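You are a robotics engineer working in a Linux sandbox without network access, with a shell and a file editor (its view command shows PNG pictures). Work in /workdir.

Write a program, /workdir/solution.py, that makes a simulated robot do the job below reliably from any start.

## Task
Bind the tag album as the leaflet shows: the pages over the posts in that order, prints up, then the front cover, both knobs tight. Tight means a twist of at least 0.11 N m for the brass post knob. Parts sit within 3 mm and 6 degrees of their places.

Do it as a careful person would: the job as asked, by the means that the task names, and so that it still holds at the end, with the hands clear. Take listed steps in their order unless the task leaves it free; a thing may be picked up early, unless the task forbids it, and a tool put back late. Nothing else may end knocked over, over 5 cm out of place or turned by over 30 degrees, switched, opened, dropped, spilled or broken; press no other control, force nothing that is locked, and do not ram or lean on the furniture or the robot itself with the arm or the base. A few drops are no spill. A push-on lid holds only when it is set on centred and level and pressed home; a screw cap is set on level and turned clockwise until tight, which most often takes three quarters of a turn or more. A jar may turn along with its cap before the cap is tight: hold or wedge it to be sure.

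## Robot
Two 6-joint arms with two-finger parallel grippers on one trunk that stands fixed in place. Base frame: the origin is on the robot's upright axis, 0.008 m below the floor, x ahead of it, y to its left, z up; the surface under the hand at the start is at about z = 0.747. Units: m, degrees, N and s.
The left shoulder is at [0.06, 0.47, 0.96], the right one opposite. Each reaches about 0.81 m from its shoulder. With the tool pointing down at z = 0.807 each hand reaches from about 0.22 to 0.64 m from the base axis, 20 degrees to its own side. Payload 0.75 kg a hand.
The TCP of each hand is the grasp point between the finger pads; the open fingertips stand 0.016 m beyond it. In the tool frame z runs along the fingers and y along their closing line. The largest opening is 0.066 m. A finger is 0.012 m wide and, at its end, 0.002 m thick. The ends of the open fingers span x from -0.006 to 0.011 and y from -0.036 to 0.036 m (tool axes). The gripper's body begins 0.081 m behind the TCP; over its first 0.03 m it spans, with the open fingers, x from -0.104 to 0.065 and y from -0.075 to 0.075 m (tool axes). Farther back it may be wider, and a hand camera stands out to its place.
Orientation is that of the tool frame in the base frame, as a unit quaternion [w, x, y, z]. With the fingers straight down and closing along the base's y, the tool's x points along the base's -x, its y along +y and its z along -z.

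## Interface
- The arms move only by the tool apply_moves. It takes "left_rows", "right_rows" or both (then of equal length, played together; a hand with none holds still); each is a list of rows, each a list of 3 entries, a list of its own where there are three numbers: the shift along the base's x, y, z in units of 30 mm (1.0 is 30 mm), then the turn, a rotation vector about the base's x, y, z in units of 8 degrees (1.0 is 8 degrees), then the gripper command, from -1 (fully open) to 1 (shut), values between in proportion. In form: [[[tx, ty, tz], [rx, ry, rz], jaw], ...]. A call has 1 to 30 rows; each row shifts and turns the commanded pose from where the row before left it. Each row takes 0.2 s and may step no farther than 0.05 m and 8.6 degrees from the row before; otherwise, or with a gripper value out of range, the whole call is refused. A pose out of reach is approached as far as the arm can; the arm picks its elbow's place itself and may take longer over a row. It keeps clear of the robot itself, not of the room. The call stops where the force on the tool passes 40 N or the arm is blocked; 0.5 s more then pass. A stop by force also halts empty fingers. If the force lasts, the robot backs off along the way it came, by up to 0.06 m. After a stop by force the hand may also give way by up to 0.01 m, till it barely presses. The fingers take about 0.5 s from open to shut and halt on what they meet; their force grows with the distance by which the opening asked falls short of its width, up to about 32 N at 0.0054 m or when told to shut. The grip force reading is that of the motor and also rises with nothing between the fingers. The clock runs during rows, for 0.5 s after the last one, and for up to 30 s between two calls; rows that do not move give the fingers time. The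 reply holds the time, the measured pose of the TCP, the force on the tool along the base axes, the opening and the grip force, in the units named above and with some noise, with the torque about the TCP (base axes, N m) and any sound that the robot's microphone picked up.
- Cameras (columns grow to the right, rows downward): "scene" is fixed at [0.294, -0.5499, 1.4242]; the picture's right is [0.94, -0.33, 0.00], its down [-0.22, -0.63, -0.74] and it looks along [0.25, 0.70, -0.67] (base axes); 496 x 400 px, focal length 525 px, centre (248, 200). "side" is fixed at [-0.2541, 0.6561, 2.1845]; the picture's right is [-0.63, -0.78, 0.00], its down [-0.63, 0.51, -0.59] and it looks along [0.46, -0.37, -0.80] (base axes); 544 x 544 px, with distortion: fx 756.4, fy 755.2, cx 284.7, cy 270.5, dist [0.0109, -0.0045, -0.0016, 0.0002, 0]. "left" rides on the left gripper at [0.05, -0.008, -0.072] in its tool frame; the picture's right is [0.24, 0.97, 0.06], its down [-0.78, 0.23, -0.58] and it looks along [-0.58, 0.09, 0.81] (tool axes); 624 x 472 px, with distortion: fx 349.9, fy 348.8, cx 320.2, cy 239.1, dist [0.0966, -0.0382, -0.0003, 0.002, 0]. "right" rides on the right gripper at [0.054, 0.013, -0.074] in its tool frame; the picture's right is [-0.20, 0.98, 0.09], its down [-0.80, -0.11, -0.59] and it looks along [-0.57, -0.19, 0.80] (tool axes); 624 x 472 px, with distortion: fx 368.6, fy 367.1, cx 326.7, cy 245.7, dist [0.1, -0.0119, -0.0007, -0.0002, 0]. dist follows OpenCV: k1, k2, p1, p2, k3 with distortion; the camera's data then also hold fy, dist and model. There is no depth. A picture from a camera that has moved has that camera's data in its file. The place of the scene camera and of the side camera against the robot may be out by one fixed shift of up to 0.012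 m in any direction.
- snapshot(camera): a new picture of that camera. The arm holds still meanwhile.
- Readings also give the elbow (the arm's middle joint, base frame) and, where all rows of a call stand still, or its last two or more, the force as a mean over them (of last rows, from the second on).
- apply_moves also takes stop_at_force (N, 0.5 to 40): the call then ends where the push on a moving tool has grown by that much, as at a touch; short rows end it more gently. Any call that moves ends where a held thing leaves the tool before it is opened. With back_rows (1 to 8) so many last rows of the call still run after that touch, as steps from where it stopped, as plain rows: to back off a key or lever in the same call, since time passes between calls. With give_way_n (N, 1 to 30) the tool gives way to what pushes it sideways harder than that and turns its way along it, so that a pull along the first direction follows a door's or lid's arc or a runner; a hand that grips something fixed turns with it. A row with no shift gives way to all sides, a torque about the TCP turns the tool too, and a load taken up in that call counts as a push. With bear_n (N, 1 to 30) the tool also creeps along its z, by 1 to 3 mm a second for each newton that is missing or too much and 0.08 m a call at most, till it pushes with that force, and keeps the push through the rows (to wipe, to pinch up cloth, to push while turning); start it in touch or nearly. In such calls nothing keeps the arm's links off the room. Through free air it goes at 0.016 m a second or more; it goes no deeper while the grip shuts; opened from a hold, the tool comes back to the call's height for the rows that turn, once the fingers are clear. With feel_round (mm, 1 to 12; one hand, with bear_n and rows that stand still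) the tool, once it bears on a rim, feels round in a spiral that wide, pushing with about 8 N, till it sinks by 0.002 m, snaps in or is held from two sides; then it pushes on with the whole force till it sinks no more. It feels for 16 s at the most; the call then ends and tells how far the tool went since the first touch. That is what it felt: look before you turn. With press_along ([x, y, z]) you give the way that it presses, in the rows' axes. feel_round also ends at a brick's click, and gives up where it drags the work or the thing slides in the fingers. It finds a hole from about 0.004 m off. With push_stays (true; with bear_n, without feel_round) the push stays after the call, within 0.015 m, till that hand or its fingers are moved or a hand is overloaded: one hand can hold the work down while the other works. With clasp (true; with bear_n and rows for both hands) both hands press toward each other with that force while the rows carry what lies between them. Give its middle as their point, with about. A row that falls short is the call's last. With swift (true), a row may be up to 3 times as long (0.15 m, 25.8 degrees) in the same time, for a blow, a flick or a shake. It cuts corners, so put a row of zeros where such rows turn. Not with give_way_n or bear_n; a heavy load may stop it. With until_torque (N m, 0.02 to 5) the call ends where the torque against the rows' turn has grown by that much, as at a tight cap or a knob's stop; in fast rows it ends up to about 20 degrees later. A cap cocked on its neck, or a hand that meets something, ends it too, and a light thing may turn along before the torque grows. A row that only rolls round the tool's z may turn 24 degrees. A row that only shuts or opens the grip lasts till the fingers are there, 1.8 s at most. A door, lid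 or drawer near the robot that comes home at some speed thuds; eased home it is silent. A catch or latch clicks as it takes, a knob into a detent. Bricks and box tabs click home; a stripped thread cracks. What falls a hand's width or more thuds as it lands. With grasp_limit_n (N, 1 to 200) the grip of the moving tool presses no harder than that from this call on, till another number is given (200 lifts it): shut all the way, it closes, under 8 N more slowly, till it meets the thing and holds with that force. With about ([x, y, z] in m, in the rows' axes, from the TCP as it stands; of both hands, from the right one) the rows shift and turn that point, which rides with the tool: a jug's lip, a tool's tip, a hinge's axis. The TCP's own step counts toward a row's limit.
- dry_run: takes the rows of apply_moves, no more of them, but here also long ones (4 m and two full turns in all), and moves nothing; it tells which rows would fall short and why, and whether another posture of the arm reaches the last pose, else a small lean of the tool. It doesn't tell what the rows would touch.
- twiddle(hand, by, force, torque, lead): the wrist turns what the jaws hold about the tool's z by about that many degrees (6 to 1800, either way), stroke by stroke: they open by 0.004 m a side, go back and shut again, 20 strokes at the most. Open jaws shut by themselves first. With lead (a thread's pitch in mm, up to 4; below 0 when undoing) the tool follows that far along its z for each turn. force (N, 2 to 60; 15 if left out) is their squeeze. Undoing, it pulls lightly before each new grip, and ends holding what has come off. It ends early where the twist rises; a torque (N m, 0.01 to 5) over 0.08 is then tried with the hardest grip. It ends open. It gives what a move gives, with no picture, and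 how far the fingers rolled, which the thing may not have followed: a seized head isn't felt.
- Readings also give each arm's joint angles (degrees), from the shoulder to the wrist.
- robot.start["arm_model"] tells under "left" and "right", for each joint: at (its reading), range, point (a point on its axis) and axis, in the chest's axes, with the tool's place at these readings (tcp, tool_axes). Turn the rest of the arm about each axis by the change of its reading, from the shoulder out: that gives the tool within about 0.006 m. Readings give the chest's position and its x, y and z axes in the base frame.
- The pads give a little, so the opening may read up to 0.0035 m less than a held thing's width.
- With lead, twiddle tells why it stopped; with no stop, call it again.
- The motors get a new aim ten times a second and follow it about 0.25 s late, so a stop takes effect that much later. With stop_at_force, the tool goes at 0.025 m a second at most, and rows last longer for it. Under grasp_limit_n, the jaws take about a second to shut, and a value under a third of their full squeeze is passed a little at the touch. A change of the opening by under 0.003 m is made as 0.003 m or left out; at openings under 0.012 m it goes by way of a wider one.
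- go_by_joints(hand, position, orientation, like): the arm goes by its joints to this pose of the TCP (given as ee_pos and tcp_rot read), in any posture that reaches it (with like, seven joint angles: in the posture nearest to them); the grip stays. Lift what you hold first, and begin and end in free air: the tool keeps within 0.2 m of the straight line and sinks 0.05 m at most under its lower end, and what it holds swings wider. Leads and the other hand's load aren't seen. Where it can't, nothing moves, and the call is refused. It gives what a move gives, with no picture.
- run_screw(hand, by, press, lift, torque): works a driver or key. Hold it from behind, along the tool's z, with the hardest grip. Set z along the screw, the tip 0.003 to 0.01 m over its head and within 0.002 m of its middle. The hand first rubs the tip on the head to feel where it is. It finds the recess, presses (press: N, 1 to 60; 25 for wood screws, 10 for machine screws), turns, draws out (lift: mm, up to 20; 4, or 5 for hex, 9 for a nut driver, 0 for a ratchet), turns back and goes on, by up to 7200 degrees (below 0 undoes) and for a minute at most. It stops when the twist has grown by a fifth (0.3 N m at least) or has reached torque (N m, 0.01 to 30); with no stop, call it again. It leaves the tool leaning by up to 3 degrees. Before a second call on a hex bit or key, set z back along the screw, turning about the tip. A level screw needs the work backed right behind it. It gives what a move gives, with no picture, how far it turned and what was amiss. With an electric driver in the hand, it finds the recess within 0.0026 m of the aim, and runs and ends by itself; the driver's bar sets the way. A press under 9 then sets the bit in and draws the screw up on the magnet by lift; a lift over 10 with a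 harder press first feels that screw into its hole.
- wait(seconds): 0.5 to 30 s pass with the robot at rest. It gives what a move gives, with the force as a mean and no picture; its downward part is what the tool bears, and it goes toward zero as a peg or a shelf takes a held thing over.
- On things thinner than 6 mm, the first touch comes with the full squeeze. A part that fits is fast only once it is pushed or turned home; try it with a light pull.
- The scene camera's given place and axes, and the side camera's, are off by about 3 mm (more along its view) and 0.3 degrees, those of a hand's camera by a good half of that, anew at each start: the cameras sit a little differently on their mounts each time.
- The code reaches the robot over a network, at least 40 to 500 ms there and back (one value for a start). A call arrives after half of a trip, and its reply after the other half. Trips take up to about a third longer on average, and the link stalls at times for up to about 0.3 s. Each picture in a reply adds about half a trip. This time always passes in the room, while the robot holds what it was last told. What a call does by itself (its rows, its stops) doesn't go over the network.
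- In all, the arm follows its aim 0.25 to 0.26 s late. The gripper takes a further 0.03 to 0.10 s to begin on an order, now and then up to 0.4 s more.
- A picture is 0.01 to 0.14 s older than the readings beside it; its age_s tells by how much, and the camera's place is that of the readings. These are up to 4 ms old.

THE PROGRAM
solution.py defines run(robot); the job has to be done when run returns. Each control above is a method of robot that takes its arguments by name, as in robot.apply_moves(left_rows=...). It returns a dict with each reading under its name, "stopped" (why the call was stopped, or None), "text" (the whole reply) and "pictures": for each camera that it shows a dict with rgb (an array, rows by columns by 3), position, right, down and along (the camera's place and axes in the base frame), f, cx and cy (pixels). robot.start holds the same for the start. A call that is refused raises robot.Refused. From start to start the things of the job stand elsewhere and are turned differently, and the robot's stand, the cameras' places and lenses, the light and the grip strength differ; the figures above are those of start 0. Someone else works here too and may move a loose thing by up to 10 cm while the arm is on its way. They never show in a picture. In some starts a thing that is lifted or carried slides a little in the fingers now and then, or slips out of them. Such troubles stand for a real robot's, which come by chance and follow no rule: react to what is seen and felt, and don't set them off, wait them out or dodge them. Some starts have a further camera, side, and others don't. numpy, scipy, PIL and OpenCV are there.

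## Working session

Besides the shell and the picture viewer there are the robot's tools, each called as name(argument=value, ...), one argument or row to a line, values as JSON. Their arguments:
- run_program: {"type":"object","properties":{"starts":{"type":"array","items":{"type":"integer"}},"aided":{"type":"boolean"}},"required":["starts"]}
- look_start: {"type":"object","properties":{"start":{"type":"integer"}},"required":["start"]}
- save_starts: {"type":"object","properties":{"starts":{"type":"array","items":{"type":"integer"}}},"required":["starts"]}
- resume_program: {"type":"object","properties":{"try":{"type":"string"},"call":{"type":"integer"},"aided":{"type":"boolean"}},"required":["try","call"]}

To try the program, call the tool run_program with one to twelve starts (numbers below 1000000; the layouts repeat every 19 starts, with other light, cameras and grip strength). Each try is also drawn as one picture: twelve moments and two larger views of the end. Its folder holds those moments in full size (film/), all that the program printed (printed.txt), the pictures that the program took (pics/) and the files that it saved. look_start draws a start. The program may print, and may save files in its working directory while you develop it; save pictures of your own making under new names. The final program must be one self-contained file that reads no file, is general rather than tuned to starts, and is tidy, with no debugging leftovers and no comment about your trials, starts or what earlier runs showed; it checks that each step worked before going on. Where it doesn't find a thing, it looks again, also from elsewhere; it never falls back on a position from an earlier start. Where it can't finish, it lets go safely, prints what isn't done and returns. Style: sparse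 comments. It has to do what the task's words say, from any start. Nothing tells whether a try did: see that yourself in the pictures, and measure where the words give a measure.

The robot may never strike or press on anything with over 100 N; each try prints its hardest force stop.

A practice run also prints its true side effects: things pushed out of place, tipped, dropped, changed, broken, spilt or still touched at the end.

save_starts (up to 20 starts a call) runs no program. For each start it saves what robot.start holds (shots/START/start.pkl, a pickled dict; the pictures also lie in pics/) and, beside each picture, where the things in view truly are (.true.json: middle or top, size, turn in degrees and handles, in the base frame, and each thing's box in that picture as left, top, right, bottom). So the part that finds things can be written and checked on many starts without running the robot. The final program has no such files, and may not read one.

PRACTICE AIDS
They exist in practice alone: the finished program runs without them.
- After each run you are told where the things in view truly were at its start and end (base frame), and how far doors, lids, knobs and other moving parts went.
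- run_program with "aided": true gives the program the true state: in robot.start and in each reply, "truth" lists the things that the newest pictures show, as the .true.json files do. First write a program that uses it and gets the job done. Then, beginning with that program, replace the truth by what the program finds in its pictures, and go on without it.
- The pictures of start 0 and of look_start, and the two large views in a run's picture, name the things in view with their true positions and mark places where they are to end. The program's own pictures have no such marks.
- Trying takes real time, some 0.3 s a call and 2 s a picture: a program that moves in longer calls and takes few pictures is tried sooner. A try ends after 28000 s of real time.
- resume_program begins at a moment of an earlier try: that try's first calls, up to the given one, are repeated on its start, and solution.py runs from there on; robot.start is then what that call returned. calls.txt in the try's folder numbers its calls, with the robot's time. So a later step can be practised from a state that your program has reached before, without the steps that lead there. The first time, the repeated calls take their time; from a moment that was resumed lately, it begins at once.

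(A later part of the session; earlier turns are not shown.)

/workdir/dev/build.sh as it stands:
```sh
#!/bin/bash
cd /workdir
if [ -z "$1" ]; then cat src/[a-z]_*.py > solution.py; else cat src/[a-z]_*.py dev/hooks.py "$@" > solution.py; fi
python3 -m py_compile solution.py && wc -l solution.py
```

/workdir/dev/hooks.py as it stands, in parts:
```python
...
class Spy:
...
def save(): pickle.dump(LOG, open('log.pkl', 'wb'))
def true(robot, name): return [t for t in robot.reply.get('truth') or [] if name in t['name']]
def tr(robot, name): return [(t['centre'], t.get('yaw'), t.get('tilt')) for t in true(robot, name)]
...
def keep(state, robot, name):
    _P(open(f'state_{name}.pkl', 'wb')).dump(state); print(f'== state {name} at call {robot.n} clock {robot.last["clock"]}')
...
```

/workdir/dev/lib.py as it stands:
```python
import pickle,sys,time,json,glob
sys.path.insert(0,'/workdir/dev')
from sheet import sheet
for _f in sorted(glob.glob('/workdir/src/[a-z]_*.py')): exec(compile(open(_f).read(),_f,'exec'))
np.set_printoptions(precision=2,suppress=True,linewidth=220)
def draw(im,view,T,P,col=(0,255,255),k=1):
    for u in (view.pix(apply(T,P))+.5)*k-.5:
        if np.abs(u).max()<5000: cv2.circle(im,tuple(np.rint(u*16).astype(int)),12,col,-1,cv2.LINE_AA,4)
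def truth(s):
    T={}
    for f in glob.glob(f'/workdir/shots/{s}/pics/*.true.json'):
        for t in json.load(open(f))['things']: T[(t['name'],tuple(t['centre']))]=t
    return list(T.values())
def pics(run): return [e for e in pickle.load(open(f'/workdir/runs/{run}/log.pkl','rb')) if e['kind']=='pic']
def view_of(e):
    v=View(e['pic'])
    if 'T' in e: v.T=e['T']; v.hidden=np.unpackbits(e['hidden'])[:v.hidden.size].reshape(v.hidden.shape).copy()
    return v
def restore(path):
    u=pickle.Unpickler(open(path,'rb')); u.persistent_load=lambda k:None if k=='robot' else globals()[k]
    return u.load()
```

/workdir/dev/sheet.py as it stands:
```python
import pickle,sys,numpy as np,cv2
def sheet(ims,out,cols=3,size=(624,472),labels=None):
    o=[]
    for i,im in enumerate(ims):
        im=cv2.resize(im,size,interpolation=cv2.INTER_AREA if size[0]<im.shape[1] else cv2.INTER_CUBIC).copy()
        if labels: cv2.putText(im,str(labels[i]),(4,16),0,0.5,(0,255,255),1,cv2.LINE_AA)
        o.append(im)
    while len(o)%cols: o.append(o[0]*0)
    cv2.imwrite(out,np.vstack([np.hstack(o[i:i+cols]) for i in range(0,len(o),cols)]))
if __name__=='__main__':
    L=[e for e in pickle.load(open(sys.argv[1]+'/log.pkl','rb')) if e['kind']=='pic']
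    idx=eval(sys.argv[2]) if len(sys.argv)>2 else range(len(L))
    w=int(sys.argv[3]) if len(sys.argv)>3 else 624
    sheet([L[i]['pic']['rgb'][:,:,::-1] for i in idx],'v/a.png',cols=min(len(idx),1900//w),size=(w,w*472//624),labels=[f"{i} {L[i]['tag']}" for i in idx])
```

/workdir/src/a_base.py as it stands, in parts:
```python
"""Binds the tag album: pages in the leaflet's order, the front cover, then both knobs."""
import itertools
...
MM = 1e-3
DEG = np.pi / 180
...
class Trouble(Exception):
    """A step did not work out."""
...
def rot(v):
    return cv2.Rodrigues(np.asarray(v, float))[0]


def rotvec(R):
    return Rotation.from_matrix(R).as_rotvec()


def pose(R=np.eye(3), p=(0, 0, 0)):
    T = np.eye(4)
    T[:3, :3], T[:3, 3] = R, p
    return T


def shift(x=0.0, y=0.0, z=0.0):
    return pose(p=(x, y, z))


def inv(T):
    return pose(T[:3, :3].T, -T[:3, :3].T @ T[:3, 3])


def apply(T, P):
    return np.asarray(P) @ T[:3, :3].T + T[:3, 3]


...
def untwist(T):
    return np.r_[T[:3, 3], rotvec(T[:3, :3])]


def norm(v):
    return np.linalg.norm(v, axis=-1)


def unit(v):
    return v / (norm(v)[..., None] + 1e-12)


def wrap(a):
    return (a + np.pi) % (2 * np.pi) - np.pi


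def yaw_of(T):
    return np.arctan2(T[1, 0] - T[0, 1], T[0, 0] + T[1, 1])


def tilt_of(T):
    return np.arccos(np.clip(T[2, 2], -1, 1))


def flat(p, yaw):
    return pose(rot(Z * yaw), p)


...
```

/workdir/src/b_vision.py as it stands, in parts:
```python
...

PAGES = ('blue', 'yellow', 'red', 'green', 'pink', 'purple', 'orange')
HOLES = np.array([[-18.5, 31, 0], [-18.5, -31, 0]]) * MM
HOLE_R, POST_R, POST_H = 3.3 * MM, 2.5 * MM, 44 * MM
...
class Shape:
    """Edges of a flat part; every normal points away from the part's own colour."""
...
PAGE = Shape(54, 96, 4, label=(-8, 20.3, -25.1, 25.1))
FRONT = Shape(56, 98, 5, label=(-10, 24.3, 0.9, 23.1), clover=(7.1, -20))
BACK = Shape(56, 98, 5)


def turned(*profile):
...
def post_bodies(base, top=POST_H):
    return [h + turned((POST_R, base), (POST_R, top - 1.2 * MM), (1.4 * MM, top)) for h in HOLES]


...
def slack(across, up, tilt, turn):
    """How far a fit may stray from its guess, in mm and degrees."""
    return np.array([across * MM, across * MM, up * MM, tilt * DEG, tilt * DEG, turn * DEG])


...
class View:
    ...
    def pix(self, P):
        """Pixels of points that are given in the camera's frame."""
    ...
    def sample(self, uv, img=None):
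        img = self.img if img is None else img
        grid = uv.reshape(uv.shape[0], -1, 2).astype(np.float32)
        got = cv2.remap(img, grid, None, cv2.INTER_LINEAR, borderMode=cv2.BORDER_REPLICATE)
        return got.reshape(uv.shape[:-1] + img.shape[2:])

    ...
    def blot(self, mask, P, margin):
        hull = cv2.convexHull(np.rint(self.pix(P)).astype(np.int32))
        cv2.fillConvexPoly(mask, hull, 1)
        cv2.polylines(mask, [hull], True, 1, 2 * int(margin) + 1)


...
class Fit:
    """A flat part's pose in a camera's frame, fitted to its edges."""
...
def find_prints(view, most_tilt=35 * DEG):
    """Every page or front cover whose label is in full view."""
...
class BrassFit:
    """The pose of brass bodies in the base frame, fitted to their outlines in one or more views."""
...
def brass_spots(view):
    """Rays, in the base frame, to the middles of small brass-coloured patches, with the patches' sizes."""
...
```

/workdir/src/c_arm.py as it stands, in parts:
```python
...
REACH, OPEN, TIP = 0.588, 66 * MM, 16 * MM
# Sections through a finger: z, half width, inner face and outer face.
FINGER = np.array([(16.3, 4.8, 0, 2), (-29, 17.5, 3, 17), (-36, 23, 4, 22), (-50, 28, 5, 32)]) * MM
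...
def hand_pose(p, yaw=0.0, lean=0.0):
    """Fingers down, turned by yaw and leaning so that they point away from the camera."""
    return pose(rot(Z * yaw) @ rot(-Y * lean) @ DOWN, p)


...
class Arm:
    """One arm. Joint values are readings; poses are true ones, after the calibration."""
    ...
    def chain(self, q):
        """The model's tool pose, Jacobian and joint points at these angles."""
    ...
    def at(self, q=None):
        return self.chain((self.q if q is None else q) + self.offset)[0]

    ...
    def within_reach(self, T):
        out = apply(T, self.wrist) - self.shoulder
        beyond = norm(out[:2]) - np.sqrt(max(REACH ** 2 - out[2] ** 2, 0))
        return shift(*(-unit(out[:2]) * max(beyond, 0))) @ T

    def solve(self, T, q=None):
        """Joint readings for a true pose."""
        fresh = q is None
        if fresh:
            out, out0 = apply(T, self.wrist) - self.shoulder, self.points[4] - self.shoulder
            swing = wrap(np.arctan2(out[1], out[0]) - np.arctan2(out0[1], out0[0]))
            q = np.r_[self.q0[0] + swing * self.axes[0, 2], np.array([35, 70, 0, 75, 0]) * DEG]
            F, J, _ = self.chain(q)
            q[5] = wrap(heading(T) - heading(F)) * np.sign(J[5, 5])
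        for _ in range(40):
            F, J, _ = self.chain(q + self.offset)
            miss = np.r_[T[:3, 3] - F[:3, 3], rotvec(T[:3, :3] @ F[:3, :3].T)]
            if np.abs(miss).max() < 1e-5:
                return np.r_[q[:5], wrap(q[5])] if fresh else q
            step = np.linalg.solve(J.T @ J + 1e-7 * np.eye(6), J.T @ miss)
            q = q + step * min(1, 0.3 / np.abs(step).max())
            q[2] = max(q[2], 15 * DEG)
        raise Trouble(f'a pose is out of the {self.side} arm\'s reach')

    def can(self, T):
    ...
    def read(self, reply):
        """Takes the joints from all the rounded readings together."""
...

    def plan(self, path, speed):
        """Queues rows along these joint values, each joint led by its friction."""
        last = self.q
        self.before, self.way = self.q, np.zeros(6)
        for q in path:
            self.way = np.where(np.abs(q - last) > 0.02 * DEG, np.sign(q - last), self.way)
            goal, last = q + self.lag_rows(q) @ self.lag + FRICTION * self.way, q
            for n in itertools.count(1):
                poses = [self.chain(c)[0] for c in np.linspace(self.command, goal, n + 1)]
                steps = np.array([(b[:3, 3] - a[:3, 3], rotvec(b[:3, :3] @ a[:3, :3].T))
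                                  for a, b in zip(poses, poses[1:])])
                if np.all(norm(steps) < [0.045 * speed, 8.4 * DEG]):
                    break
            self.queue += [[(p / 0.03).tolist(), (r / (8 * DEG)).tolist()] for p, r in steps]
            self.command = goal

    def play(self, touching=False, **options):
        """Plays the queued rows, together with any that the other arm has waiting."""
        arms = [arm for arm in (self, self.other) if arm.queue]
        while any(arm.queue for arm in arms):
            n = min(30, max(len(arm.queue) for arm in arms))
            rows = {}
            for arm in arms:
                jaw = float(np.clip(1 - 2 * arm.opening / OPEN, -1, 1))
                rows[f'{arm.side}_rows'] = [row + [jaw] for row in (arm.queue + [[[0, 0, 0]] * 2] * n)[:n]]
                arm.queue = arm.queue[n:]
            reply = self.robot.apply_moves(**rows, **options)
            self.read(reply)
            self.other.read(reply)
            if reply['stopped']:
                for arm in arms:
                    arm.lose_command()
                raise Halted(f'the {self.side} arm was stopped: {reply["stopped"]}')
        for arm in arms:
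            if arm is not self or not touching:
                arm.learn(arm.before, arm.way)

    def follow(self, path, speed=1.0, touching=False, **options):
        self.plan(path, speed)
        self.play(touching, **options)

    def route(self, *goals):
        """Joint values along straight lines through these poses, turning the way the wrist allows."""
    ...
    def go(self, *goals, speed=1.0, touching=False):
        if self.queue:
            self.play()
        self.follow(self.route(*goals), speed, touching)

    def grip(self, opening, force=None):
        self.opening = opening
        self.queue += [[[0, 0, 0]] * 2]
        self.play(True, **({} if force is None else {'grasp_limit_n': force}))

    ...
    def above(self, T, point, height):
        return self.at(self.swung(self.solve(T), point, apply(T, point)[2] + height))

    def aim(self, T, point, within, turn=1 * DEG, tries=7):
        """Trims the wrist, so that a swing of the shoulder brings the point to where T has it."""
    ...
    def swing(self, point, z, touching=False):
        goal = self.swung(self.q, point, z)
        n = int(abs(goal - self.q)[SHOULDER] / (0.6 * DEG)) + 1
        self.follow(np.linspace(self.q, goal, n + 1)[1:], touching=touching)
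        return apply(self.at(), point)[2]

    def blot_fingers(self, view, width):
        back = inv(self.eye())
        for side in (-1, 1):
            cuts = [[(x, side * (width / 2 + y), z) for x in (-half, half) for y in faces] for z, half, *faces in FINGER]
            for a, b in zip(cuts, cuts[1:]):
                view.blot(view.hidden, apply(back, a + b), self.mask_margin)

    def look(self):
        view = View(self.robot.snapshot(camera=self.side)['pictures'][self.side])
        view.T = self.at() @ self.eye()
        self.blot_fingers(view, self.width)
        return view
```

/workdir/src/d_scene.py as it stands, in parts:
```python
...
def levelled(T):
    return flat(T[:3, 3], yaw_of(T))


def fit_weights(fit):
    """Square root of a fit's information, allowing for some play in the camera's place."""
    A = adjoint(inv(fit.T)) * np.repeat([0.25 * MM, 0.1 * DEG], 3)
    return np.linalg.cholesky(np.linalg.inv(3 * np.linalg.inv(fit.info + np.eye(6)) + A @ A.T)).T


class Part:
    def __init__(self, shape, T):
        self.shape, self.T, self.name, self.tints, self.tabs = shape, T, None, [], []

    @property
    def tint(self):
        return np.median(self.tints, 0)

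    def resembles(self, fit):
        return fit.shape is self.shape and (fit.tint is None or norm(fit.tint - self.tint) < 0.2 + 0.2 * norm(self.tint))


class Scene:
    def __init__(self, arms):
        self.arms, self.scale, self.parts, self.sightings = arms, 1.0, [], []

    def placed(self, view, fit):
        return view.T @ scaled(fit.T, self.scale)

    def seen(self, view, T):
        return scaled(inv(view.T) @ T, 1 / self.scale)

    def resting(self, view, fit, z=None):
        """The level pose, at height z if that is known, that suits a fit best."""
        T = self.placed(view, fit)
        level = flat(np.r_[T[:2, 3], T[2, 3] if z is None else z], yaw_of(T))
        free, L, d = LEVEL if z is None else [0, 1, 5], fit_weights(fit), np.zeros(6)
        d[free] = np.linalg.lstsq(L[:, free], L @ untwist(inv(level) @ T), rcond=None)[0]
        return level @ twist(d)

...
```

```bash
cd /workdir && python3 - <<'EOF'
p='/workdir/src/c_arm.py'; s=open(p).read()
s=s.replace("""    def plan(self, path, speed):""","""    def plan(self, path, speed=1.0, rest=1):""")
s=s.replace("""            self.command = goal

""","""            self.command = goal
        self.queue += [STILL] * rest

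""")
s=s.replace("(arm.queue + [[[0, 0, 0]] * 2] * n)","(arm.queue + [STILL] * n)")
s=s.replace("self.queue += [[[0, 0, 0]] * 2]","self.queue.append(STILL)")
s=s.replace("""# Sections through""","""STILL = [[0, 0, 0], [0, 0, 0]]
# Sections through""")
s=s.replace("""    def follow(self, path, speed=1.0, touching=False, **options):
        self.plan(path, speed)""","""    def follow(self, path, speed=1.0, touching=False, rest=2, **options):
        self.plan(path, speed, rest)""")
s=s.replace("""        view.T = self.at() @ self.eye()
""","""        F, J, _ = self.chain(self.q)
        self.q = self.q + np.linalg.solve(J, gap(F, view.T @ inv(self.mount)))
        view.T = self.at() @ self.eye()
""")
s=s.replace("miss = np.r_[T[:3, 3] - F[:3, 3], rotvec(T[:3, :3] @ F[:3, :3].T)]","miss = gap(F, T)")
s=s.replace("""np.array([(b[:3, 3] - a[:3, 3], rotvec(b[:3, :3] @ a[:3, :3].T))
                                  for a, b in zip(poses, poses[1:])])""","np.array([gap(a, b).reshape(2, 3) for a, b in zip(poses, poses[1:])])")
s=s.replace("gap(","step_to(")
open(p,'w').write(s)
p='/workdir/src/a_base.py'; s=open(p).read()
s=s.replace("""def norm(v):""","""def step_to(A, B):
    \"\"\"The shift and the turn, in base axes, that lead from one pose to another.\"\"\"
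    return np.r_[B[:3, 3] - A[:3, 3], rotvec(B[:3, :3] @ A[:3, :3].T)]


def norm(v):""")
open(p,'w').write(s)
p='/workdir/src/d_scene.py'; s=open(p).read()
s=s.replace("3 * np.linalg.inv(fit.info","1.5 * np.linalg.inv(fit.info").replace("[0.25 * MM, 0.1 * DEG]","[0.2 * MM, 0.07 * DEG]")
s=s.replace(s[s.index("class Part:"):s.index("class Scene:")],'''def hue(tone):
    return np.arctan2(tone[..., 1], tone[..., 0])


class Part:
    def __init__(self, shape, T, name=None):
        self.shape, self.T, self.name, self.tints = shape, T, name, []

    @property
    def hue(self):
        return hue(np.mean(self.tints, 0))

    def resembles(self, fit):
        if fit.shape is not self.shape or self.shape is not PAGE or fit.tint is None:
            return fit.shape is self.shape
        return abs(wrap(hue(fit.tint) - self.hue)) < 15 * DEG


''')
open(p,'w').write(s)
p='/workdir/src/b_vision.py'; s=open(p).read()
s=s.replace("PAGES = ('blue', 'yellow', 'red', 'green', 'pink', 'purple', 'orange')","HUES = {'blue': -113, 'purple': -64, 'pink': -13, 'red': 23, 'orange': 57, 'yellow': 83, 'green': 170}")
open(p,'w').write(s)
EOF
cat > src/f_job.py <<'EOF'


# ---------------------------------------------------------------- the job

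TIPS = Z * TIP
RACK, CLEAR = 19 * MM, 72 * MM
EDGE_FORCE = 16


def raised(T, dz):
    return shift(z=dz) @ T


def edge_grasps(depth, most_lean, offsets=(0,), skews=(0,)):
    """Hand poses, in a flat part's frame, that take it by its long edges; the easiest come first."""
    options = itertools.product(range(0, most_lean + 1, 2), offsets, skews, (-1, 1))
    for lean, offset, skew, side in sorted(options, key=lambda o: o[0] + 0.2 * o[1] + 0.3 * abs(o[2])):
        yield hand_pose([0, -side * offset * MM, -depth], (90 * side + skew) * DEG, lean * DEG) @ shift(z=-TIP)


class Job:
    def __init__(self, robot):
        self.robot = robot
        self.arms = left, right = [Arm(robot, 'left'), Arm(robot, 'right')]
        left.other, right.other = right, left
        self.scene = Scene(self.arms)
        self.table, self.album, self.stack = 0.75, None, []

    @property
    def scale(self):
        return self.scene.scale

    def height(self):
        return sum(part.shape.thick for part in self.stack) * self.scale

    def posts(self):
        return [body * self.scale for body in post_bodies(self.height() / self.scale)]

    # ------------------------------------------------------------ moving and looking

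    def aloft(self, arm, T):
        """This pose, raised till the fingertips clear everything on the table."""
        return arm.within_reach(raised(T, max(self.table + CLEAR - apply(T, TIPS)[2], 0)))

    def dismiss(self, arm):
        """Queues the arm's way out of the middle."""
        if not arm.queue and arm.at()[1, 3] * arm.sign < 0.27:
            here = self.aloft(arm, arm.at())
            arm.plan(arm.route(here, hand_pose([0.36, arm.sign * 0.33, self.table + 0.16])))

    def travel(self, arm, T, speed=1.0):
        """Goes to a high pose by way of the clear height, with the other arm out of the way."""
        if arm.queue:
            arm.play()
        self.dismiss(arm.other)
        way = np.linspace(arm.at()[:2, 3], T[:2, 3], 8)
        if arm.other.queue and norm(way - arm.other.at()[:2, 3]).min() < 0.26:
            arm.other.play()
        here = arm.at()
        if apply(here, TIPS)[2] < self.table + CLEAR - 12 * MM:
            arm.go(self.aloft(arm, here), speed=0.4)
        arm.go(T, speed=speed)

    def facing(self, arm, target, height, yaw=0.0, lean=0.0):
        """A hand pose whose camera has the target in the free part of its picture."""
        T = hand_pose(np.r_[target[:2], self.table + height], yaw, lean)
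        eye = T @ arm.eye()
        ray = eye[:3, :3] @ [0, -0.25, 1]
        hit = eye[:3, 3] + ray * (target[2] - eye[2, 3]) / ray[2]
        return arm.within_reach(shift(*(target - hit)) @ T)

    def vantages(self, arm, T, points, held=None):
        """Poses near T, turned like it, from which the points show beside the fingers and what they hold."""
        view = arm.lens
        view.hidden[:] = 0
        arm.blot_fingers(view, arm.width)
        if held is not None:
            view.blot(view.hidden, apply(inv(arm.eye()) @ held, SLAB * self.scale), 2)
        free = cv2.distanceTransform(np.pad(1 - view.hidden[1:-1, 1:-1], 1), cv2.DIST_L2, 3)
        span = np.arange(-0.14, 0.141, 0.01)
        moves = np.array(list(itertools.product(span, span, (0, 0.02, 0.045))))
        moves = moves[norm(apply(T, arm.wrist) + moves - arm.shoulder) < REACH]
        room = view.sample(view.pix(apply(inv(T @ arm.eye()), points - moves[:, None])), free)
        score = np.minimum(room, 30).mean(1) + np.minimum(room.min(1), 30) / 2 - 60 * norm(moves * [1, 1, 2])
        while len(moves):
            best = moves[np.argmax(score)]
            if arm.can(shift(*best) @ T):
                yield shift(*best) @ T
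            apart = norm(moves - best) > 0.04
            moves, score = moves[apart], score[apart]

    # ------------------------------------------------------------ survey

    def note(self, arm):
        view = arm.look()
        self.scene.note(arm, view, find_prints(view))
        self.views.append((arm, arm.q, view))
        if self.scene.parts:
            self.table = np.median([p.T[2, 3] for p in self.scene.parts]) - RACK

    def survey(self):
        """Calibrates both arms on the parts as they lie."""
        self.views = []
        rounds = ((0.23, 0, 0), (0.13, 0, 28), (0.11, 0, -18), (0.1, -75, 0), (0.1, 0, 0), (0.1, 80, 0), (0.1, 160, 0))
        for height, yaw, lean in rounds:
            for arm in self.arms:
                mine = [p.T[:3, 3] for p in self.scene.parts if p.T[1, 3] * arm.sign > 0]
                focus = np.mean(mine, 0) if mine else np.array([0.5, 0.2 * arm.sign, self.table])
                focus[:2] = min(focus[0], 0.52), arm.sign * max(arm.sign * focus[1], 0.18)
                arm.plan(arm.route(self.facing(arm, focus, height, -arm.sign * yaw * DEG, lean * DEG)))
            self.arms[0].play()
            for arm in self.arms:
                self.note(arm)
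        for arm in self.arms:
            for y, height, yaw in ((0.04, 0.17, 0), (0.02, 0.12, 45)):
                self.travel(arm, hand_pose([0.42, arm.sign * y, self.table + height], -arm.sign * yaw * DEG))
                self.note(arm)
            arm.mask_margin = 5
        for arm, q, view in self.views:
            view.T = arm.at(q) @ arm.eye()

    def name_parts(self):
        latest = list(dict.fromkeys(sighting[2] for sighting in self.scene.sightings[::-1]))
        pages = []
        for part in latest:
            if part.shape is PAGE and all(abs(wrap(part.hue - p.hue)) > 10 * DEG for p in pages):
                pages.append(part)
        misses = np.abs(wrap(np.array([p.hue for p in pages])[:, None] - np.array(list(HUES.values())) * DEG))
        for i, k in zip(*linear_sum_assignment(misses ** 2)):
            pages[i].name = f'the {list(HUES)[k]} page'
        self.pages = [p for p in pages if p.name]
        self.front = next((p for p in latest if p.shape is FRONT), None)
        if self.front:
            self.front.name = 'the front cover'

    # ------------------------------------------------------------ finding things

    def fit_album(self, view, T):
        """The album's pose, if the picture shows its posts and its top layer near this pose."""
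        shape, up = self.stack[-1].shape if self.stack else BACK, self.height()
        posts = BrassFit([view], self.posts(), T, slack(10, 2, 0.1, 10))
        if not posts.good:
            return None
        top = Fit(view, shape, self.scene.seen(view, raised(posts.T, up)), (8, 5, 3, 2.5),
                  POST_H - up / self.scale, slack(3, 2, 0.5, 3))
        return levelled(posts.T) if top.good else None

    def spot_album(self, view):
        z = self.table + BACK.thick * self.scale
        middle = z + (self.height() + POST_H * self.scale) / 2
        eye = view.T[:3, 3]
        spots = [eye + ray * (middle - eye[2]) / ray[2] for ray, _ in brass_spots(view) if ray[2] < -0.3]
        for a, b in itertools.permutations(spots, 2):
            if abs(norm(a - b) - 62 * MM * self.scale) < 9 * MM:
                T = flat(np.r_[(a + b)[:2] / 2, z], np.arctan2(b[0] - a[0], a[1] - b[1])) @ shift(18.5 * MM * self.scale)
                T = self.fit_album(view, T)
                if T is not None:
                    return T
        return None

    def spot(self, part, view):
        """Updates a loose part's pose from a picture; tells whether it shows there."""
        if part is self.album:
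            T = None if part.T is None else self.fit_album(view, part.T)
            T = self.spot_album(view) if T is None else T
        else:
            fits = [Fit(view, part.shape, self.scene.seen(view, part.T), loose=slack(10, 4, 3, 10))]
            if not (fits[0].good and fits[0].share > 0.75 and part.resembles(fits[0])):
                fits = [f for f in find_prints(view) if part.resembles(f)]
            T = self.scene.placed(view, fits[0]) if fits else None
            if fits and tilt_of(T) < 3 * DEG:
                T = self.scene.resting(view, fits[0])
        if T is not None:
            part.T = T
        return T is not None

    def search(self, found, near=None):
        """Looks over the table, nearest places first, till found(view) is true."""
        places = [np.array([x, y, self.table]) for x in (0.33, 0.52) for y in (0.01, -0.2, 0.2, -0.4, 0.4)]
        if near is not None:
            places = [np.r_[near[:2], self.table]] + sorted(places, key=lambda p: norm(p - near))
        for height, yaw in ((0.17, 0), (0.13, 70)):
            for place in places:
                arm = self.arms[int(place[1] < 0)]
                T = self.facing(arm, place, height, -arm.sign * yaw * DEG)
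                if arm.can(T):
                    self.travel(arm, T)
                    if found(arm.look()):
                        return True
        return False

    def find(self, part):
        if not self.search(lambda view: self.spot(part, view), None if part.T is None else part.T[:3, 3]):
            raise Trouble(f'{part.name} is nowhere to be seen')

    # ------------------------------------------------------------ handling flat parts

    def lies_flat(self, part):
        return part.T[2, 3] < self.table + RACK - 3.5 * MM or part.moved

    def choose(self, part, grasps, goals=lambda arm: [()]):
        """The first grasp with which an arm reaches the part and all the poses of one of its goals."""
        arms = sorted(self.arms, key=lambda a: norm(a.shoulder - part.T[:3, 3]))
        for grasp in grasps:
            for arm in arms:
                if arm.can(part.T @ grasp):
                    for goal in goals(arm):
                        if all(arm.can(T @ grasp) for T in goal):
                            return arm, grasp, goal
        return None

    def lower(self, arm, T, point, within, hover=14 * MM):
        """Brings a point of the tool to where a swing of the shoulder leads it to pose T."""
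        arm.go(arm.above(T, point, hover), speed=0.5)
        return arm.aim(T, point, within)

    def sink(self, arm, point, z, press=0.0):
        for _ in range(3):
            if arm.swing(point, z - press, True) < z + 1.2 * MM:
                return True
        return False

    def in_hand(self, arm, part, held, view=None):
        """The held part's pose in the tool's frame."""
        view = view or arm.look()
        posts = POST_H if part is self.album else 0.0
        for tip in (0, 10, -10, 25, -25):
            guess = shift(z=TIP) @ pose(rot(Y * tip * DEG)) @ shift(z=-TIP) @ held
            fit = Fit(view, part.shape, self.scene.seen(view, arm.at() @ guess), (24, 14, 8, 5, 3, 2.5), posts)
            if fit.good and arm.width > 40 * MM:
                part.T = self.scene.placed(view, fit)
                return inv(arm.at()) @ part.T
        raise Trouble(f'{part.name} is not in the hand')

    def take(self, part, arm, grasp):
        """Picks a flat part up and gives its pose in the tool's frame."""
        planned = part.T
        for n, T in zip(range(3), self.vantages(arm, self.aloft(arm, part.T @ grasp), apply(part.T, part.shape.corners))):
            self.travel(arm, T)
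            if self.spot(part, arm.look()):
                break
        else:
            self.find(part)
        if np.any(np.abs(step_to(planned, part.T)) > slack(6, 4, 4, 6)):
            raise Trouble(f'{part.name} has moved')
        goal = part.T @ grasp
        arm.go(self.aloft(arm, goal))
        self.lower(arm, goal, TIPS, 1.2 * MM)
        view = arm.look()
        planned = part.T
        if not self.spot(part, view) or np.any(np.abs(step_to(planned, part.T)) > slack(2.5, 4, 4, 4)):
            raise Trouble(f'{part.name} has moved')
        if not self.sink(arm, TIPS, apply(part.T @ grasp, TIPS)[2], 1.5 * MM * self.lies_flat(part)):
            print('not deep enough')
        held = inv(arm.at()) @ part.T
        arm.grip(0, EDGE_FORCE)
        arm.go(self.aloft(arm, arm.at()), speed=0.3)
        return self.in_hand(arm, part, squared(held))

    def put(self, arm, part, held, T):
        """Lays a held flat part on the table."""
        self.travel(arm, self.aloft(arm, T @ inv(held)), 0.7)
        held = self.in_hand(arm, part, held)
        goal = T @ inv(held)
        arm.go(arm.above(goal, TIPS, 10 * MM), speed=0.4)
        self.sink(arm, TIPS, max(apply(goal, TIPS)[2], self.table + 6 * MM * abs(goal[2, 0])))
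        arm.grip(OPEN)
        part.T, part.moved = flat(np.r_[(arm.at() @ held)[:2, 3], T[2, 3]], yaw_of(arm.at() @ held)), True

    def shift_part(self, part, places):
        depth = part.shape.thick * self.scale if self.lies_flat(part) else 6.5 * MM
        z = self.table + part.shape.thick * self.scale
        plan = self.choose(part, edge_grasps(depth, 46, (0, 18, 33), (0, -7, 7, -13, 13)),
                           lambda arm: [[flat(np.r_[place, z], yaw)] for place, yaw in places(arm)])
        if plan is None:
            raise Trouble(f'{part.name} is out of reach')
        arm, grasp, (goal,) = plan
        self.put(arm, part, self.take(part, arm, grasp), goal)

    def bring_album(self):
        yaws = sorted((90 * DEG, -90 * DEG), key=lambda yaw: abs(wrap(yaw - yaw_of(self.album.T))))
        self.shift_part(self.album, lambda arm: [((0.3, 0), yaw) for yaw in yaws])

    def see_posts(self, arm, part, held):
        """Measures the posts, and the part in the hand, in one picture."""
        points = np.vstack([apply(self.album.T, HOLES * self.scale + Z * z) for z in (self.height(), POST_H * self.scale)])
        over = self.aloft(arm, self.album.T @ inv(held))
        for n, T in zip(range(4), self.vantages(arm, over, points, held)):
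            self.travel(arm, T, 0.7)
            view = arm.look()
            held = self.in_hand(arm, part, held, view)
            view.blot(view.hidden, apply(inv(view.T) @ part.T, SLAB * self.scale), 2)
            posts = BrassFit([view], self.posts(), self.album.T, slack(8, 1.5, 0.1, 8), (20, 12, 8, 5, 3, 3))
            print('   posts', posts.good, posts.hits, posts.share, step_to(self.album.T, posts.T) / slack(1, 1, 1, 1))
            if posts.good:
                self.album.T = levelled(posts.T)
                return held
        raise Trouble('the posts are not where they were')

    def thread(self, arm, part, held):
        """Slides a held part over the posts and down to the stack."""
        s = self.scale
        for _ in range(3):
            held = self.see_posts(arm, part, held)
            tips = self.album.T[2, 3] + POST_H * s
            entry = raised(self.album.T, (POST_H + part.shape.thick) * s - 0.5 * MM)
            point = apply(held, HOLES.mean(0) * s)
            self.lower(arm, entry @ inv(held), point, 0.6 * MM, 9 * MM)
            arm.swing(point, tips - 3 * MM, True)
            old = held
            held = self.in_hand(arm, part, held)
            print('   holes', (apply(part.T, HOLES * s)[:, 2] - tips) / MM, 'slid', untwist(inv(old) @ held) / slack(1, 1, 1, 1))
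            if apply(part.T, HOLES * s)[:, 2].max() < tips + 1.5 * MM:
                break
        else:
            raise Trouble(f'{part.name} does not go over the posts')
        goal = raised(self.album.T, self.height() + part.shape.thick * s) @ inv(held)
        floor = self.album.T[2, 3] + self.height() + 6 * MM * abs(goal[2, 0])
        goal = raised(goal, max(floor - apply(goal, TIPS)[2], 0) + 1 * MM)
        arm.go(goal, speed=0.15, touching=True)
        print('   bottom', step_to(goal, arm.at()) / slack(1, 1, 1, 1))
        arm.grip(OPEN)
        self.stack.append(part)
        arm.go(self.aloft(arm, arm.at()), speed=0.4)
        old = self.album.T
        ok = self.spot(self.album, arm.look())
        print('   check', ok, step_to(old, self.album.T) / slack(1, 1, 1, 1))

    def bind(self, part):
        depth = part.shape.thick * self.scale if self.lies_flat(part) else 6.5 * MM
        plan = self.choose(part, edge_grasps(depth, 26), lambda arm: [[self.album.T, raised(self.album.T, 0.06)]])
        if plan is None:
            self.shift_part(part, lambda arm: [((0.3, arm.sign * 0.14), yaw * DEG) for yaw in
                                               sorted((90, -90), key=lambda y: abs(wrap(y * DEG - yaw_of(part.T))))])
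            raise Trouble('staged')
        arm, grasp, _ = plan
        held = self.take(part, arm, grasp)
        print('   held', untwist(grasp @ held) / slack(1, 1, 1, 1), 'lean', np.arccos(-grasp[2, 2]) / DEG)
        self.thread(arm, part, held)


def squared(held):
    """A flat part's pose in the tool's frame once the jaws have centred it."""
    x = Y * np.sign(held[1, 0])
    y = unit(np.cross(held[:3, 2], x))
    return pose(np.c_[x, y, np.cross(x, y)], held[:3, 3] * [1, 0, 1])
EOF
python3 - <<'EOF'
p='/workdir/src/b_vision.py'; s=open(p).read()
s=s.replace("""BACK = Shape(56, 98, 5)
""","""BACK = Shape(56, 98, 5)
SLAB = np.array(list(itertools.product((-28, 28), (-49, 56), (0, -5)))) * MM
""")
open(p,'w').write(s)
p='/workdir/src/d_scene.py'; s=open(p).read()
s=s.replace("self.shape, self.T, self.name, self.tints = shape, T, name, []","self.shape, self.T, self.name, self.tints, self.moved = shape, T, name, [], False")
open(p,'w').write(s)
EOF
cat > dev/x2.py <<'EOF'
def tries(f, *a):
    for i in range(4):
        try: return f(*a)
        except Halted: raise
        except Trouble as e: print('TROUBLE', e)
    raise Trouble('gave up')
def run(robot):
    robot = Spy(robot)
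    try:
        job = Job(robot); scene = job.scene
        job.survey(); job.name_parts()
        for arm in job.arms: print('off', arm.offset / DEG, 'mount', arm.mount_error / slack(1, 1, 1, 1))
        print('doubt', scene.doubt / np.r_[[DEG] * 6, [MM] * 3, [DEG] * 3], 'misfit', np.percentile(scene.misfits, [50, 90, 100]), len(scene.misfits), scene.scale, job.table)
        job.album = Part(BACK, None, 'the back cover')
        any(job.spot(job.album, v) for _, _, v in job.views[::-1]); job.views = []
        for p in scene.parts + [job.album]: print(p.name, p.T[:3, 3] / MM, round(yaw_of(p.T) / DEG, 1), len(p.tints))
        for arm in job.arms[::-1]:
            job.travel(arm, hand_pose([.42, arm.sign * .08, 1.02], 0, 60 * DEG)); arm.look('leaflet')
        q = arm.q
        for i in range(3): arm.read(robot.wait(seconds=.5)); print((arm.q - q) / DEG)
        keep(job, robot, 'survey')
        tries(job.bring_album); keep(job, robot, 'album')
        for name in 'blue yellow red green pink purple orange front'.split():
            part = [p for p in job.pages + [job.front] if name in p.name][0]
            tries(job.bind, part); print(tr(robot, name), tr(robot, 'back')); keep(job, robot, name)
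    finally:
        save()
EOF
sed -i 's|        self.mount = inv(self.at()) @ View(robot.snapshot(camera=side)\[.pictures.\]\[side\]).T|        self.lens = View(robot.snapshot(camera=side)['"'"'pictures'"'"'][side])\n        self.mount = inv(self.at()) @ self.lens.T|' src/c_arm.py && grep -n "lens" src/c_arm.py && dev/build.sh dev/x2.py
```

```text
44:        self.lens = View(robot.snapshot(camera=side)['pictures'][side])
45:        self.mount = inv(self.at()) @ self.lens.T
1223 solution.py
```

run_program(
  starts=[0,14],
  aided=true,
)

```text
start 0: the program crashed; ended at 107 s after 75 calls; force stops 0; side effects: none; picture: runs/009_start0/film.png
truly, at the start (base frame, m): album back cover middle [0.51, 0.073, 0.772], turned 124.0 degrees; blue album page middle [0.486, -0.161, 0.765], turned 119.0 degrees; yellow album page middle [0.476, -0.06, 0.765], turned 75.0 degrees; red album page middle [0.626, -0.045, 0.765], turned -77.0 degrees; green album page middle [0.613, 0.261, 0.765], turned -90.0 degrees; pink album page middle [0.607, 0.359, 0.765], turned 109.0 degrees; purple album page middle [0.485, 0.252, 0.765], turned -67.0 degrees; orange album page middle [0.482, 0.344, 0.765], turned -73.0 degrees; album front cover middle [0.638, -0.142, 0.765], turned -65.0 degrees; brass post knob middle [0.62, -0.217, 0.762], turned -108.0 degrees; brass post knob middle [0.534, -0.206, 0.762], turned 126.0 degrees; page board middle [0.546, 0.304, 0.755], turned -86.0 degrees; cover board middle [0.561, -0.14, 0.755], turned -83.0 degrees
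truly, at the end (base frame, m): album back cover middle [0.296, 0.005, 0.772], turned 90.0 degrees; blue album page middle [0.294, 0.017, 0.755], turned 90.0 degrees; yellow album page middle [0.476, -0.06, 0.765], turned 75.0 degrees; red album page middle [0.626, -0.045, 0.765], turned -77.0 degrees; green album page middle [0.613, 0.261, 0.765], turned -90.0 degrees; pink album page middle [0.607, 0.359, 0.765], turned 109.0 degrees; purple album page middle [0.485, 0.252, 0.765], turned -67.0 degrees; orange album page middle [0.482, 0.344, 0.765], turned -73.0 degrees; album front cover middle [0.638, -0.142, 0.765], turned -65.0 degrees; brass post knob middle [0.62, -0.217, 0.762], turned -108.0 degrees; brass post knob middle [0.534, -0.206, 0.762], turned 126.0 degrees; page board middle [0.546, 0.304, 0.755], turned -86.0 degrees; cover board middle [0.561, -0.14, 0.755], turned -83.0 degrees
.2 5
the purple page [488.2  243.53 765.82] -68.1 4
the orange page [485.71 336.18 765.89] -73.7 5
the blue page [ 491.09 -166.66  766.03] 118.3 8
the front cover [ 642.22 -152.13  762.97] -65.7 6
the pink page [618.64 351.99 765.43] 108.3 3
the red page [624.86 -55.54 765.36] -77.7 3
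the back cover [515.33  65.69 751.69] 123.0 0
[ 0.01 -0.06  0.08  0.01 -0.09  0.02]
[ 0.01 -0.06  0.08  0.01 -0.09  0.02]
[ 0.01 -0.06  0.08  0.01 -0.09  0.02]
== state survey at call 41 clock 57.6
   aim 46 calls 1 [ 0.08 -0.27  0.2 ]
not deep enough
== state album at call 59 clock 81.8
   aim 64 calls 1 [-0.38  0.05  0.08]
   held [ 0.11  0.38  1.64  0.1  -0.51 -0.24] lean 0.0
   posts True [48 48] 1.0 [-0.    0.06  1.37  0.    0.01 -0.34]
   !! 75 apply_moves stopped in row 5 (right hand): the held thing left the tool; the commanded pose is now the measured one ['stopped in row 5 (right hand): the held thing left the tool; the commanded pose is now the measured one']
Traceback (most recent call last):
  File "solution.py", line 1221, in run
    tries(job.bind, part); print(tr(robot, name), tr(robot, 'back')); keep(job, robot, name)
    ~~~~~^^^^^^^^^^^^^^^^
  File "solution.py", line 1199, in tries
    try: return f(*a)
                ~^^^^
  File "solution.py", line 1145, in bind
    self.thread(arm, part, held)
    ~~~~~~~~~~~^^^^^^^^^^^^^^^^^
  File "solution.py", line 1114, in thread
    self.lower(arm, entry @ inv(held), point, 0.6 * MM, 9 * MM)
    ~~~~~~~~~~^^^^^^^^^^^^^^^^^^^^^^^^^^^^^^^^^^^^^^^^^^^^^^^^^
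  File "solution.py", line 1021, in lower
    return arm.aim(T, point, within)
           ~~~~~~~^^^^^^^^^^^^^^^^^^
  File "solution.py", line 1181, in aim
    n = self.robot.n; m = _aim(self, *a, **k)
                          ~~~~^^^^^^^^^^^^^^^
  File "solution.py", line 676, in aim
    self.follow([run_up, run_up, self.q + trim])
    ~~~~~~~~~~~^^^^^^^^^^^^^^^^^^^^^^^^^^^^^^^^^
  File "solution.py", line 620, in follow
    self.play(touching, **options)
    ~~~~~~~~~^^^^^^^^^^^^^^^^^^^^^
  File "solution.py", line 613, in play
    raise Halted(f'the {self.side} arm was stopped: {reply["stopped"]}')
<run_path>.Halted: the right arm was stopped: stopped in row 5 (right hand): the held thing left the tool; the commanded pose is now the measured one

start 14: the program crashed; ended at 285 s after 171 calls; force stops 0; side effects: tj green is still touched; picture: runs/009_start14/film.png
truly, at the start (base frame, m): album back cover middle [0.48, 0.092, 0.762], turned 95.0 degrees; blue album page middle [0.596, 0.339, 0.757], turned 102.0 degrees; yellow album page middle [0.611, 0.239, 0.757], turned 99.0 degrees; red album page middle [0.607, -0.16, 0.755], turned -69.0 degrees; green album page middle [0.461, 0.318, 0.757], turned -71.0 degrees; pink album page middle [0.456, -0.185, 0.755], turned -74.0 degrees; purple album page middle [0.443, -0.085, 0.755], turned 78.0 degrees; orange album page middle [0.475, 0.214, 0.757], turned 114.0 degrees; album front cover middle [0.588, -0.059, 0.756], turned 101.0 degrees; brass post knob middle [0.585, -0.26, 0.752], turned -171.0 degrees; brass post knob middle [0.505, -0.273, 0.752], turned 73.0 degrees; page board middle [0.531, 0.275, 0.746], turned -80.0 degrees; cover board middle [0.527, -0.153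, 0.745], turned -81.0 degrees
truly, at the end (base frame, m): album back cover middle [0.3, 0.007, 0.762], turned 92.0 degrees; blue album page middle [0.296, 0.007, 0.744], turned 93.0 degrees; yellow album page middle [0.296, 0.006, 0.749], turned 92.0 degrees; red album page middle [0.295, 0.008, 0.753], turned 92.0 degrees; green album page middle [0.284, 0.203, 0.903], turned 91.0 degrees; pink album page middle [0.456, -0.185, 0.755], turned -74.0 degrees; purple album page middle [0.443, -0.085, 0.755], turned 78.0 degrees; orange album page middle [0.475, 0.214, 0.757], turned 114.0 degrees; album front cover middle [0.588, -0.059, 0.756], turned 101.0 degrees; brass post knob middle [0.585, -0.26, 0.752], turned -171.0 degrees; brass post knob middle [0.505, -0.273, 0.752], turned 73.0 degrees; cover board middle [0.527, -0.153, 0.745], turned -81.0 degrees; page board middle [0.531, 0.275, 0.746], turned -80.0 degrees; yellow t-shirt middle [0.331, -0.615, 0.765], its own corners (two of the hem, then the upper outer ends) [[0.394, -0.633, 0.739], [0.366, -0.546, 0.739], [0.336, -0.519, 0.738], [0.374, -0.697, 0.738]], the middle of its top edge [0.231, -0.593, 0.739], 20% lying open
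 -0.05 -0.03  0.04  0.07]
   bottom [-0.27  0.75  1.07  0.11 -0.18  0.11]
   check False [0. 0. 0. 0. 0. 0.]
[([0.3, 0.003, 0.744], 91.0, 0)] [([0.304, 0.003, 0.762], 91.0, 0)]
== state blue at call 78 clock 129.5
   aim 82 calls 0 [-0.79 -0.7  -0.15]
   held [ 0.16  0.35  0.56  0.18 -0.14 -0.03] lean 4.000000000000042
   posts True [33 33] 0.6875 [-0.79  0.53 -0.03 -0.01 -0.    0.36]
   aim 91 calls 1 [ 0.57 -0.29 -0.27]
   holes [-2.05 -4.82] slid [ 0.03 -0.25 -0.25  2.47  0.32  0.07]
   bottom [ 0.49 -0.43  0.79  0.22  0.01  0.02]
   check True [ 0.32  0.46  0.13  0.    0.   -0.02]
[([0.3, 0.002, 0.749], 91.0, 0)] [([0.304, 0.003, 0.762], 91.0, 0)]
== state yellow at call 97 clock 161.1
   aim 101 calls 0 [ 0.06 -0.27 -0.11]
   held [-0.13 -1.44 -0.42  0.12 -0.82 -0.27] lean 10.000000000000012
   posts True [44 41] 0.8854166666666666 [ 0.88  0.43 -0.33  0.   -0.   -0.22]
   aim 112 calls 2 [-0.38 -0.14 -0.15]
   holes [-1.94 -2.4 ] slid [ 0.02  0.   -0.01 -0.04 -0.31 -0.09]
   bottom [-0.17  0.03 -1.13 -0.1   0.04 -0.05]
   check True [-0.1  -0.62 -0.63  0.    0.   -0.14]
[([0.299, 0.002, 0.753], 91.0, 0)] [([0.303, 0.002, 0.762], 91.0, 0)]
== state red at call 118 clock 195.5
   aim 123 calls 1 [ 0.39 -0.12  0.24]
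   held [ 0.13  3.19  2.66  0.66 -0.3  -0.04] lean 0.0
   posts True [42 40] 0.8541666666666666 [-1.23 -1.54  0.07  0.    0.01  0.66]
   aim 134 calls 3 [ 0.44 -0.19 -0.21]
   holes [ 4.77 -0.6 ] slid [ 0.08 -0.56 -0.28  5.11  0.03  0.17]
   posts True [43 39] 0.8541666666666666 [-1.64  2.24  0.04 -0.    0.01  0.68]
   aim 141 calls 1 [-0.28  0.19  0.1 ]
   holes [5.03 4.97] slid [ 0.01 -0.08 -0.04  0.29  0.06  0.06]
   posts True [40 39] 0.8229166666666666 [ 0.12  0.17  0.03  0.    0.01 -0.22]
   aim 147 calls 0 [ 0.11  0.33 -0.31]
   holes [5.09 4.27] slid [ 0.08 -0.26 -0.29  0.86 -0.24  0.05]
TROUBLE the green page does not go over the posts
TROUBLE the green page has moved
TROUBLE the green page has moved
TROUBLE the green page has moved
Traceback (most recent call last):
  File "solution.py", line 1221, in run
    tries(job.bind, part); print(tr(robot, name), tr(robot, 'back')); keep(job, robot, name)
    ~~~~~^^^^^^^^^^^^^^^^
  File "solution.py", line 1202, in tries
    raise Trouble('gave up')
<run_path>.Trouble: gave up
```

```bash
cd /workdir && head -32 runs/009_start14/printed.txt; head -5 runs/009_start0/printed.txt; cat > dev/show.py <<'EOF'
exec(open('/workdir/dev/lib.py').read())
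A=pics(sys.argv[1]); want=eval(sys.argv[2]); w=int(sys.argv[3]) if len(sys.argv)>3 else 474
E=[e for e in A if e['n'] in want]
sheet([e['pic']['rgb'][:,:,::-1] for e in E],'/workdir/v/a.png',min(len(E),1900//w),(w,w*472//624),[e['tag'] for e in E])
for e in E:
    if len(sys.argv)>4: print(e['tag'],'tips',apply(e['hand'],Z*TIP)/MM,e['width'],[(t['name'][:10],t['centre'],t.get('yaw'),t.get('tilt')) for t in e['truth'] or [] if any(k in t['name'] for k in sys.argv[4:])])
EOF
python3 dev/show.py 009_start0 "range(60,80)" 474 blue back; python3 dev/show.py 009_start14 "range(124,144)" 624 green back
```

```text
off [ 0.77  0.06 -0.08 -1.82  0.47  0.82] mount [ 1.33 -1.79  1.72 -0.14  0.05  0.02]
off [-1.82 -0.16 -0.23  3.97  2.46  3.31] mount [-2.36  0.03  1.09 -0.03  0.08  0.12]
doubt [[0.06 0.14 0.16 0.06 0.14 0.22 0.34 0.5  0.79 0.07 0.13 0.18]
 [0.06 0.14 0.18 0.05 0.13 0.23 0.31 0.55 0.7  0.07 0.13 0.17]] misfit [1.36 1.89 2.47] 40 0.9904455879849207 0.7405677574290331
the orange page [475.8  214.58 759.59] 113.5 5
the yellow page [612.57 237.55 759.06] 98.3 6
the blue page [598.63 338.44 759.23] 101.3 4
the green page [455.35 316.65 759.45] -71.3 4
the purple page [443.11 -87.48 759.55] 77.8 5
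the red page [ 598.9  -163.55  760.16] -68.8 7
the pink page [ 447.86 -187.02  760.  ] -74.1 6
the front cover [584.58 -60.78 759.85] 100.8 3
the back cover [476.68  89.72 744.64] 94.7 0
[-0.   -0.13  0.14 -0.01 -0.07  0.08]
[-0.   -0.13  0.14 -0.01 -0.07  0.08]
[-0.   -0.13  0.14 -0.01 -0.07  0.08]
== state survey at call 41 clock 67.6
   aim 45 calls 0 [ 0.76 -0.5   0.27]
== state album at call 55 clock 89.9
   aim 61 calls 1 [-0.05  0.73 -0.11]
   held [ 0.15  0.27  0.28  0.61  0.22 -0.32] lean 0.0
   posts True [48 46] 0.9791666666666666 [-0.31 -0.21 -0.5  -0.01  0.02  0.61]
   aim 72 calls 3 [ 0.24 -0.54  0.51]
   holes [-3.3  -3.21] slid [ 0.04 -0.05 -0.05 -0.03  0.04  0.07]
   bottom [-0.27  0.75  1.07  0.11 -0.18  0.11]
   check False [0. 0. 0. 0. 0. 0.]
[([0.3, 0.003, 0.744], 91.0, 0)] [([0.304, 0.003, 0.762], 91.0, 0)]
== state blue at call 78 clock 129.5
   aim 82 calls 0 [-0.79 -0.7  -0.15]
   held [ 0.16  0.35  0.56  0.18 -0.14 -0.03] lean 4.000000000000042
   posts True [33 33] 0.6875 [-0.79  0.53 -0.03 -0.01 -0.    0.36]
   aim 91 calls 1 [ 0.57 -0.29 -0.27]
off [ 0.12  0.08 -0.01  1.79 -2.79  0.07] mount [-1.06 -0.77  3.73  0.06  0.07  0.06]
off [ 0.48  0.55 -0.19 -3.66  0.39  1.96] mount [-0.5  -1.07 -2.19  0.1  -0.22 -0.14]
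doubt [[0.06 0.14 0.17 0.07 0.14 0.23 0.35 0.55 0.75 0.08 0.14 0.17]
 [0.07 0.16 0.19 0.06 0.14 0.23 0.36 0.52 0.71 0.09 0.14 0.17]] misfit [ 1.44  4.04 18.74] 41 0.9737349454074996 0.7466736650122688
the yellow page [483.1  -68.24 765.98] 74.7 7
61 bind/take tips [ 481.17 -177.15  821.55] 0.066 [('album back', [0.296, 0.006, 0.772], 91.0, 0), ('blue album', [0.486, -0.161, 0.765], 119.0, 0)]
65 bind/take tips [ 495.78 -163.63  772.02] 0.066 [('album back', [0.296, 0.006, 0.772], 91.0, 0), ('blue album', [0.486, -0.161, 0.765], 119.0, 0)]
69 take/in_hand tips [ 493.05 -167.01  816.79] 0.052 [('album back', [0.296, 0.006, 0.772], 91.0, 0), ('blue album', [0.488, -0.161, 0.824], 119.0, 0)]
71 thread/see_posts tips [ 290.5  -101.37  862.76] 0.052 [('album back', [0.296, 0.006, 0.772], 91.0, 0), ('blue album', [0.283, -0.096, 0.868], 91.0, 1)]
124 bind/take tips [460.44 314.32 766.32] 0.0658 [('album back', [0.303, 0.002, 0.762], 91.0, 0), ('green albu', [0.461, 0.318, 0.757], -71.0, 0)]
128 take/in_hand tips [453.44 316.82 813.25] 0.0526 [('album back', [0.303, 0.002, 0.762], 91.0, 0), ('green albu', [0.462, 0.319, 0.819], -71.0, 0)]
130 thread/see_posts tips [282.85 113.08 855.48] 0.0526 [('album back', [0.303, 0.002, 0.762], 91.0, 0), ('green albu', [0.279, 0.113, 0.86], 91.0, 1)]
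136 thread/in_hand tips [302.52  -0.05 780.91] 0.0526 [('album back', [0.303, 0.002, 0.762], 91.0, 0), ('green albu', [0.299, 0.001, 0.786], 92.0, 5)]
139 thread/see_posts tips [273.12 111.49 857.  ] 0.0526 [('album back', [0.302, 0.004, 0.762], 92.0, 0), ('green albu', [0.268, 0.111, 0.862], 92.0, 0)]
143 thread/in_hand tips [301.93   1.27 783.94] 0.0526 [('album back', [0.302, 0.004, 0.761], 92.0, 0), ('green albu', [0.298, 0.002, 0.788], 92.0, 0)]
```

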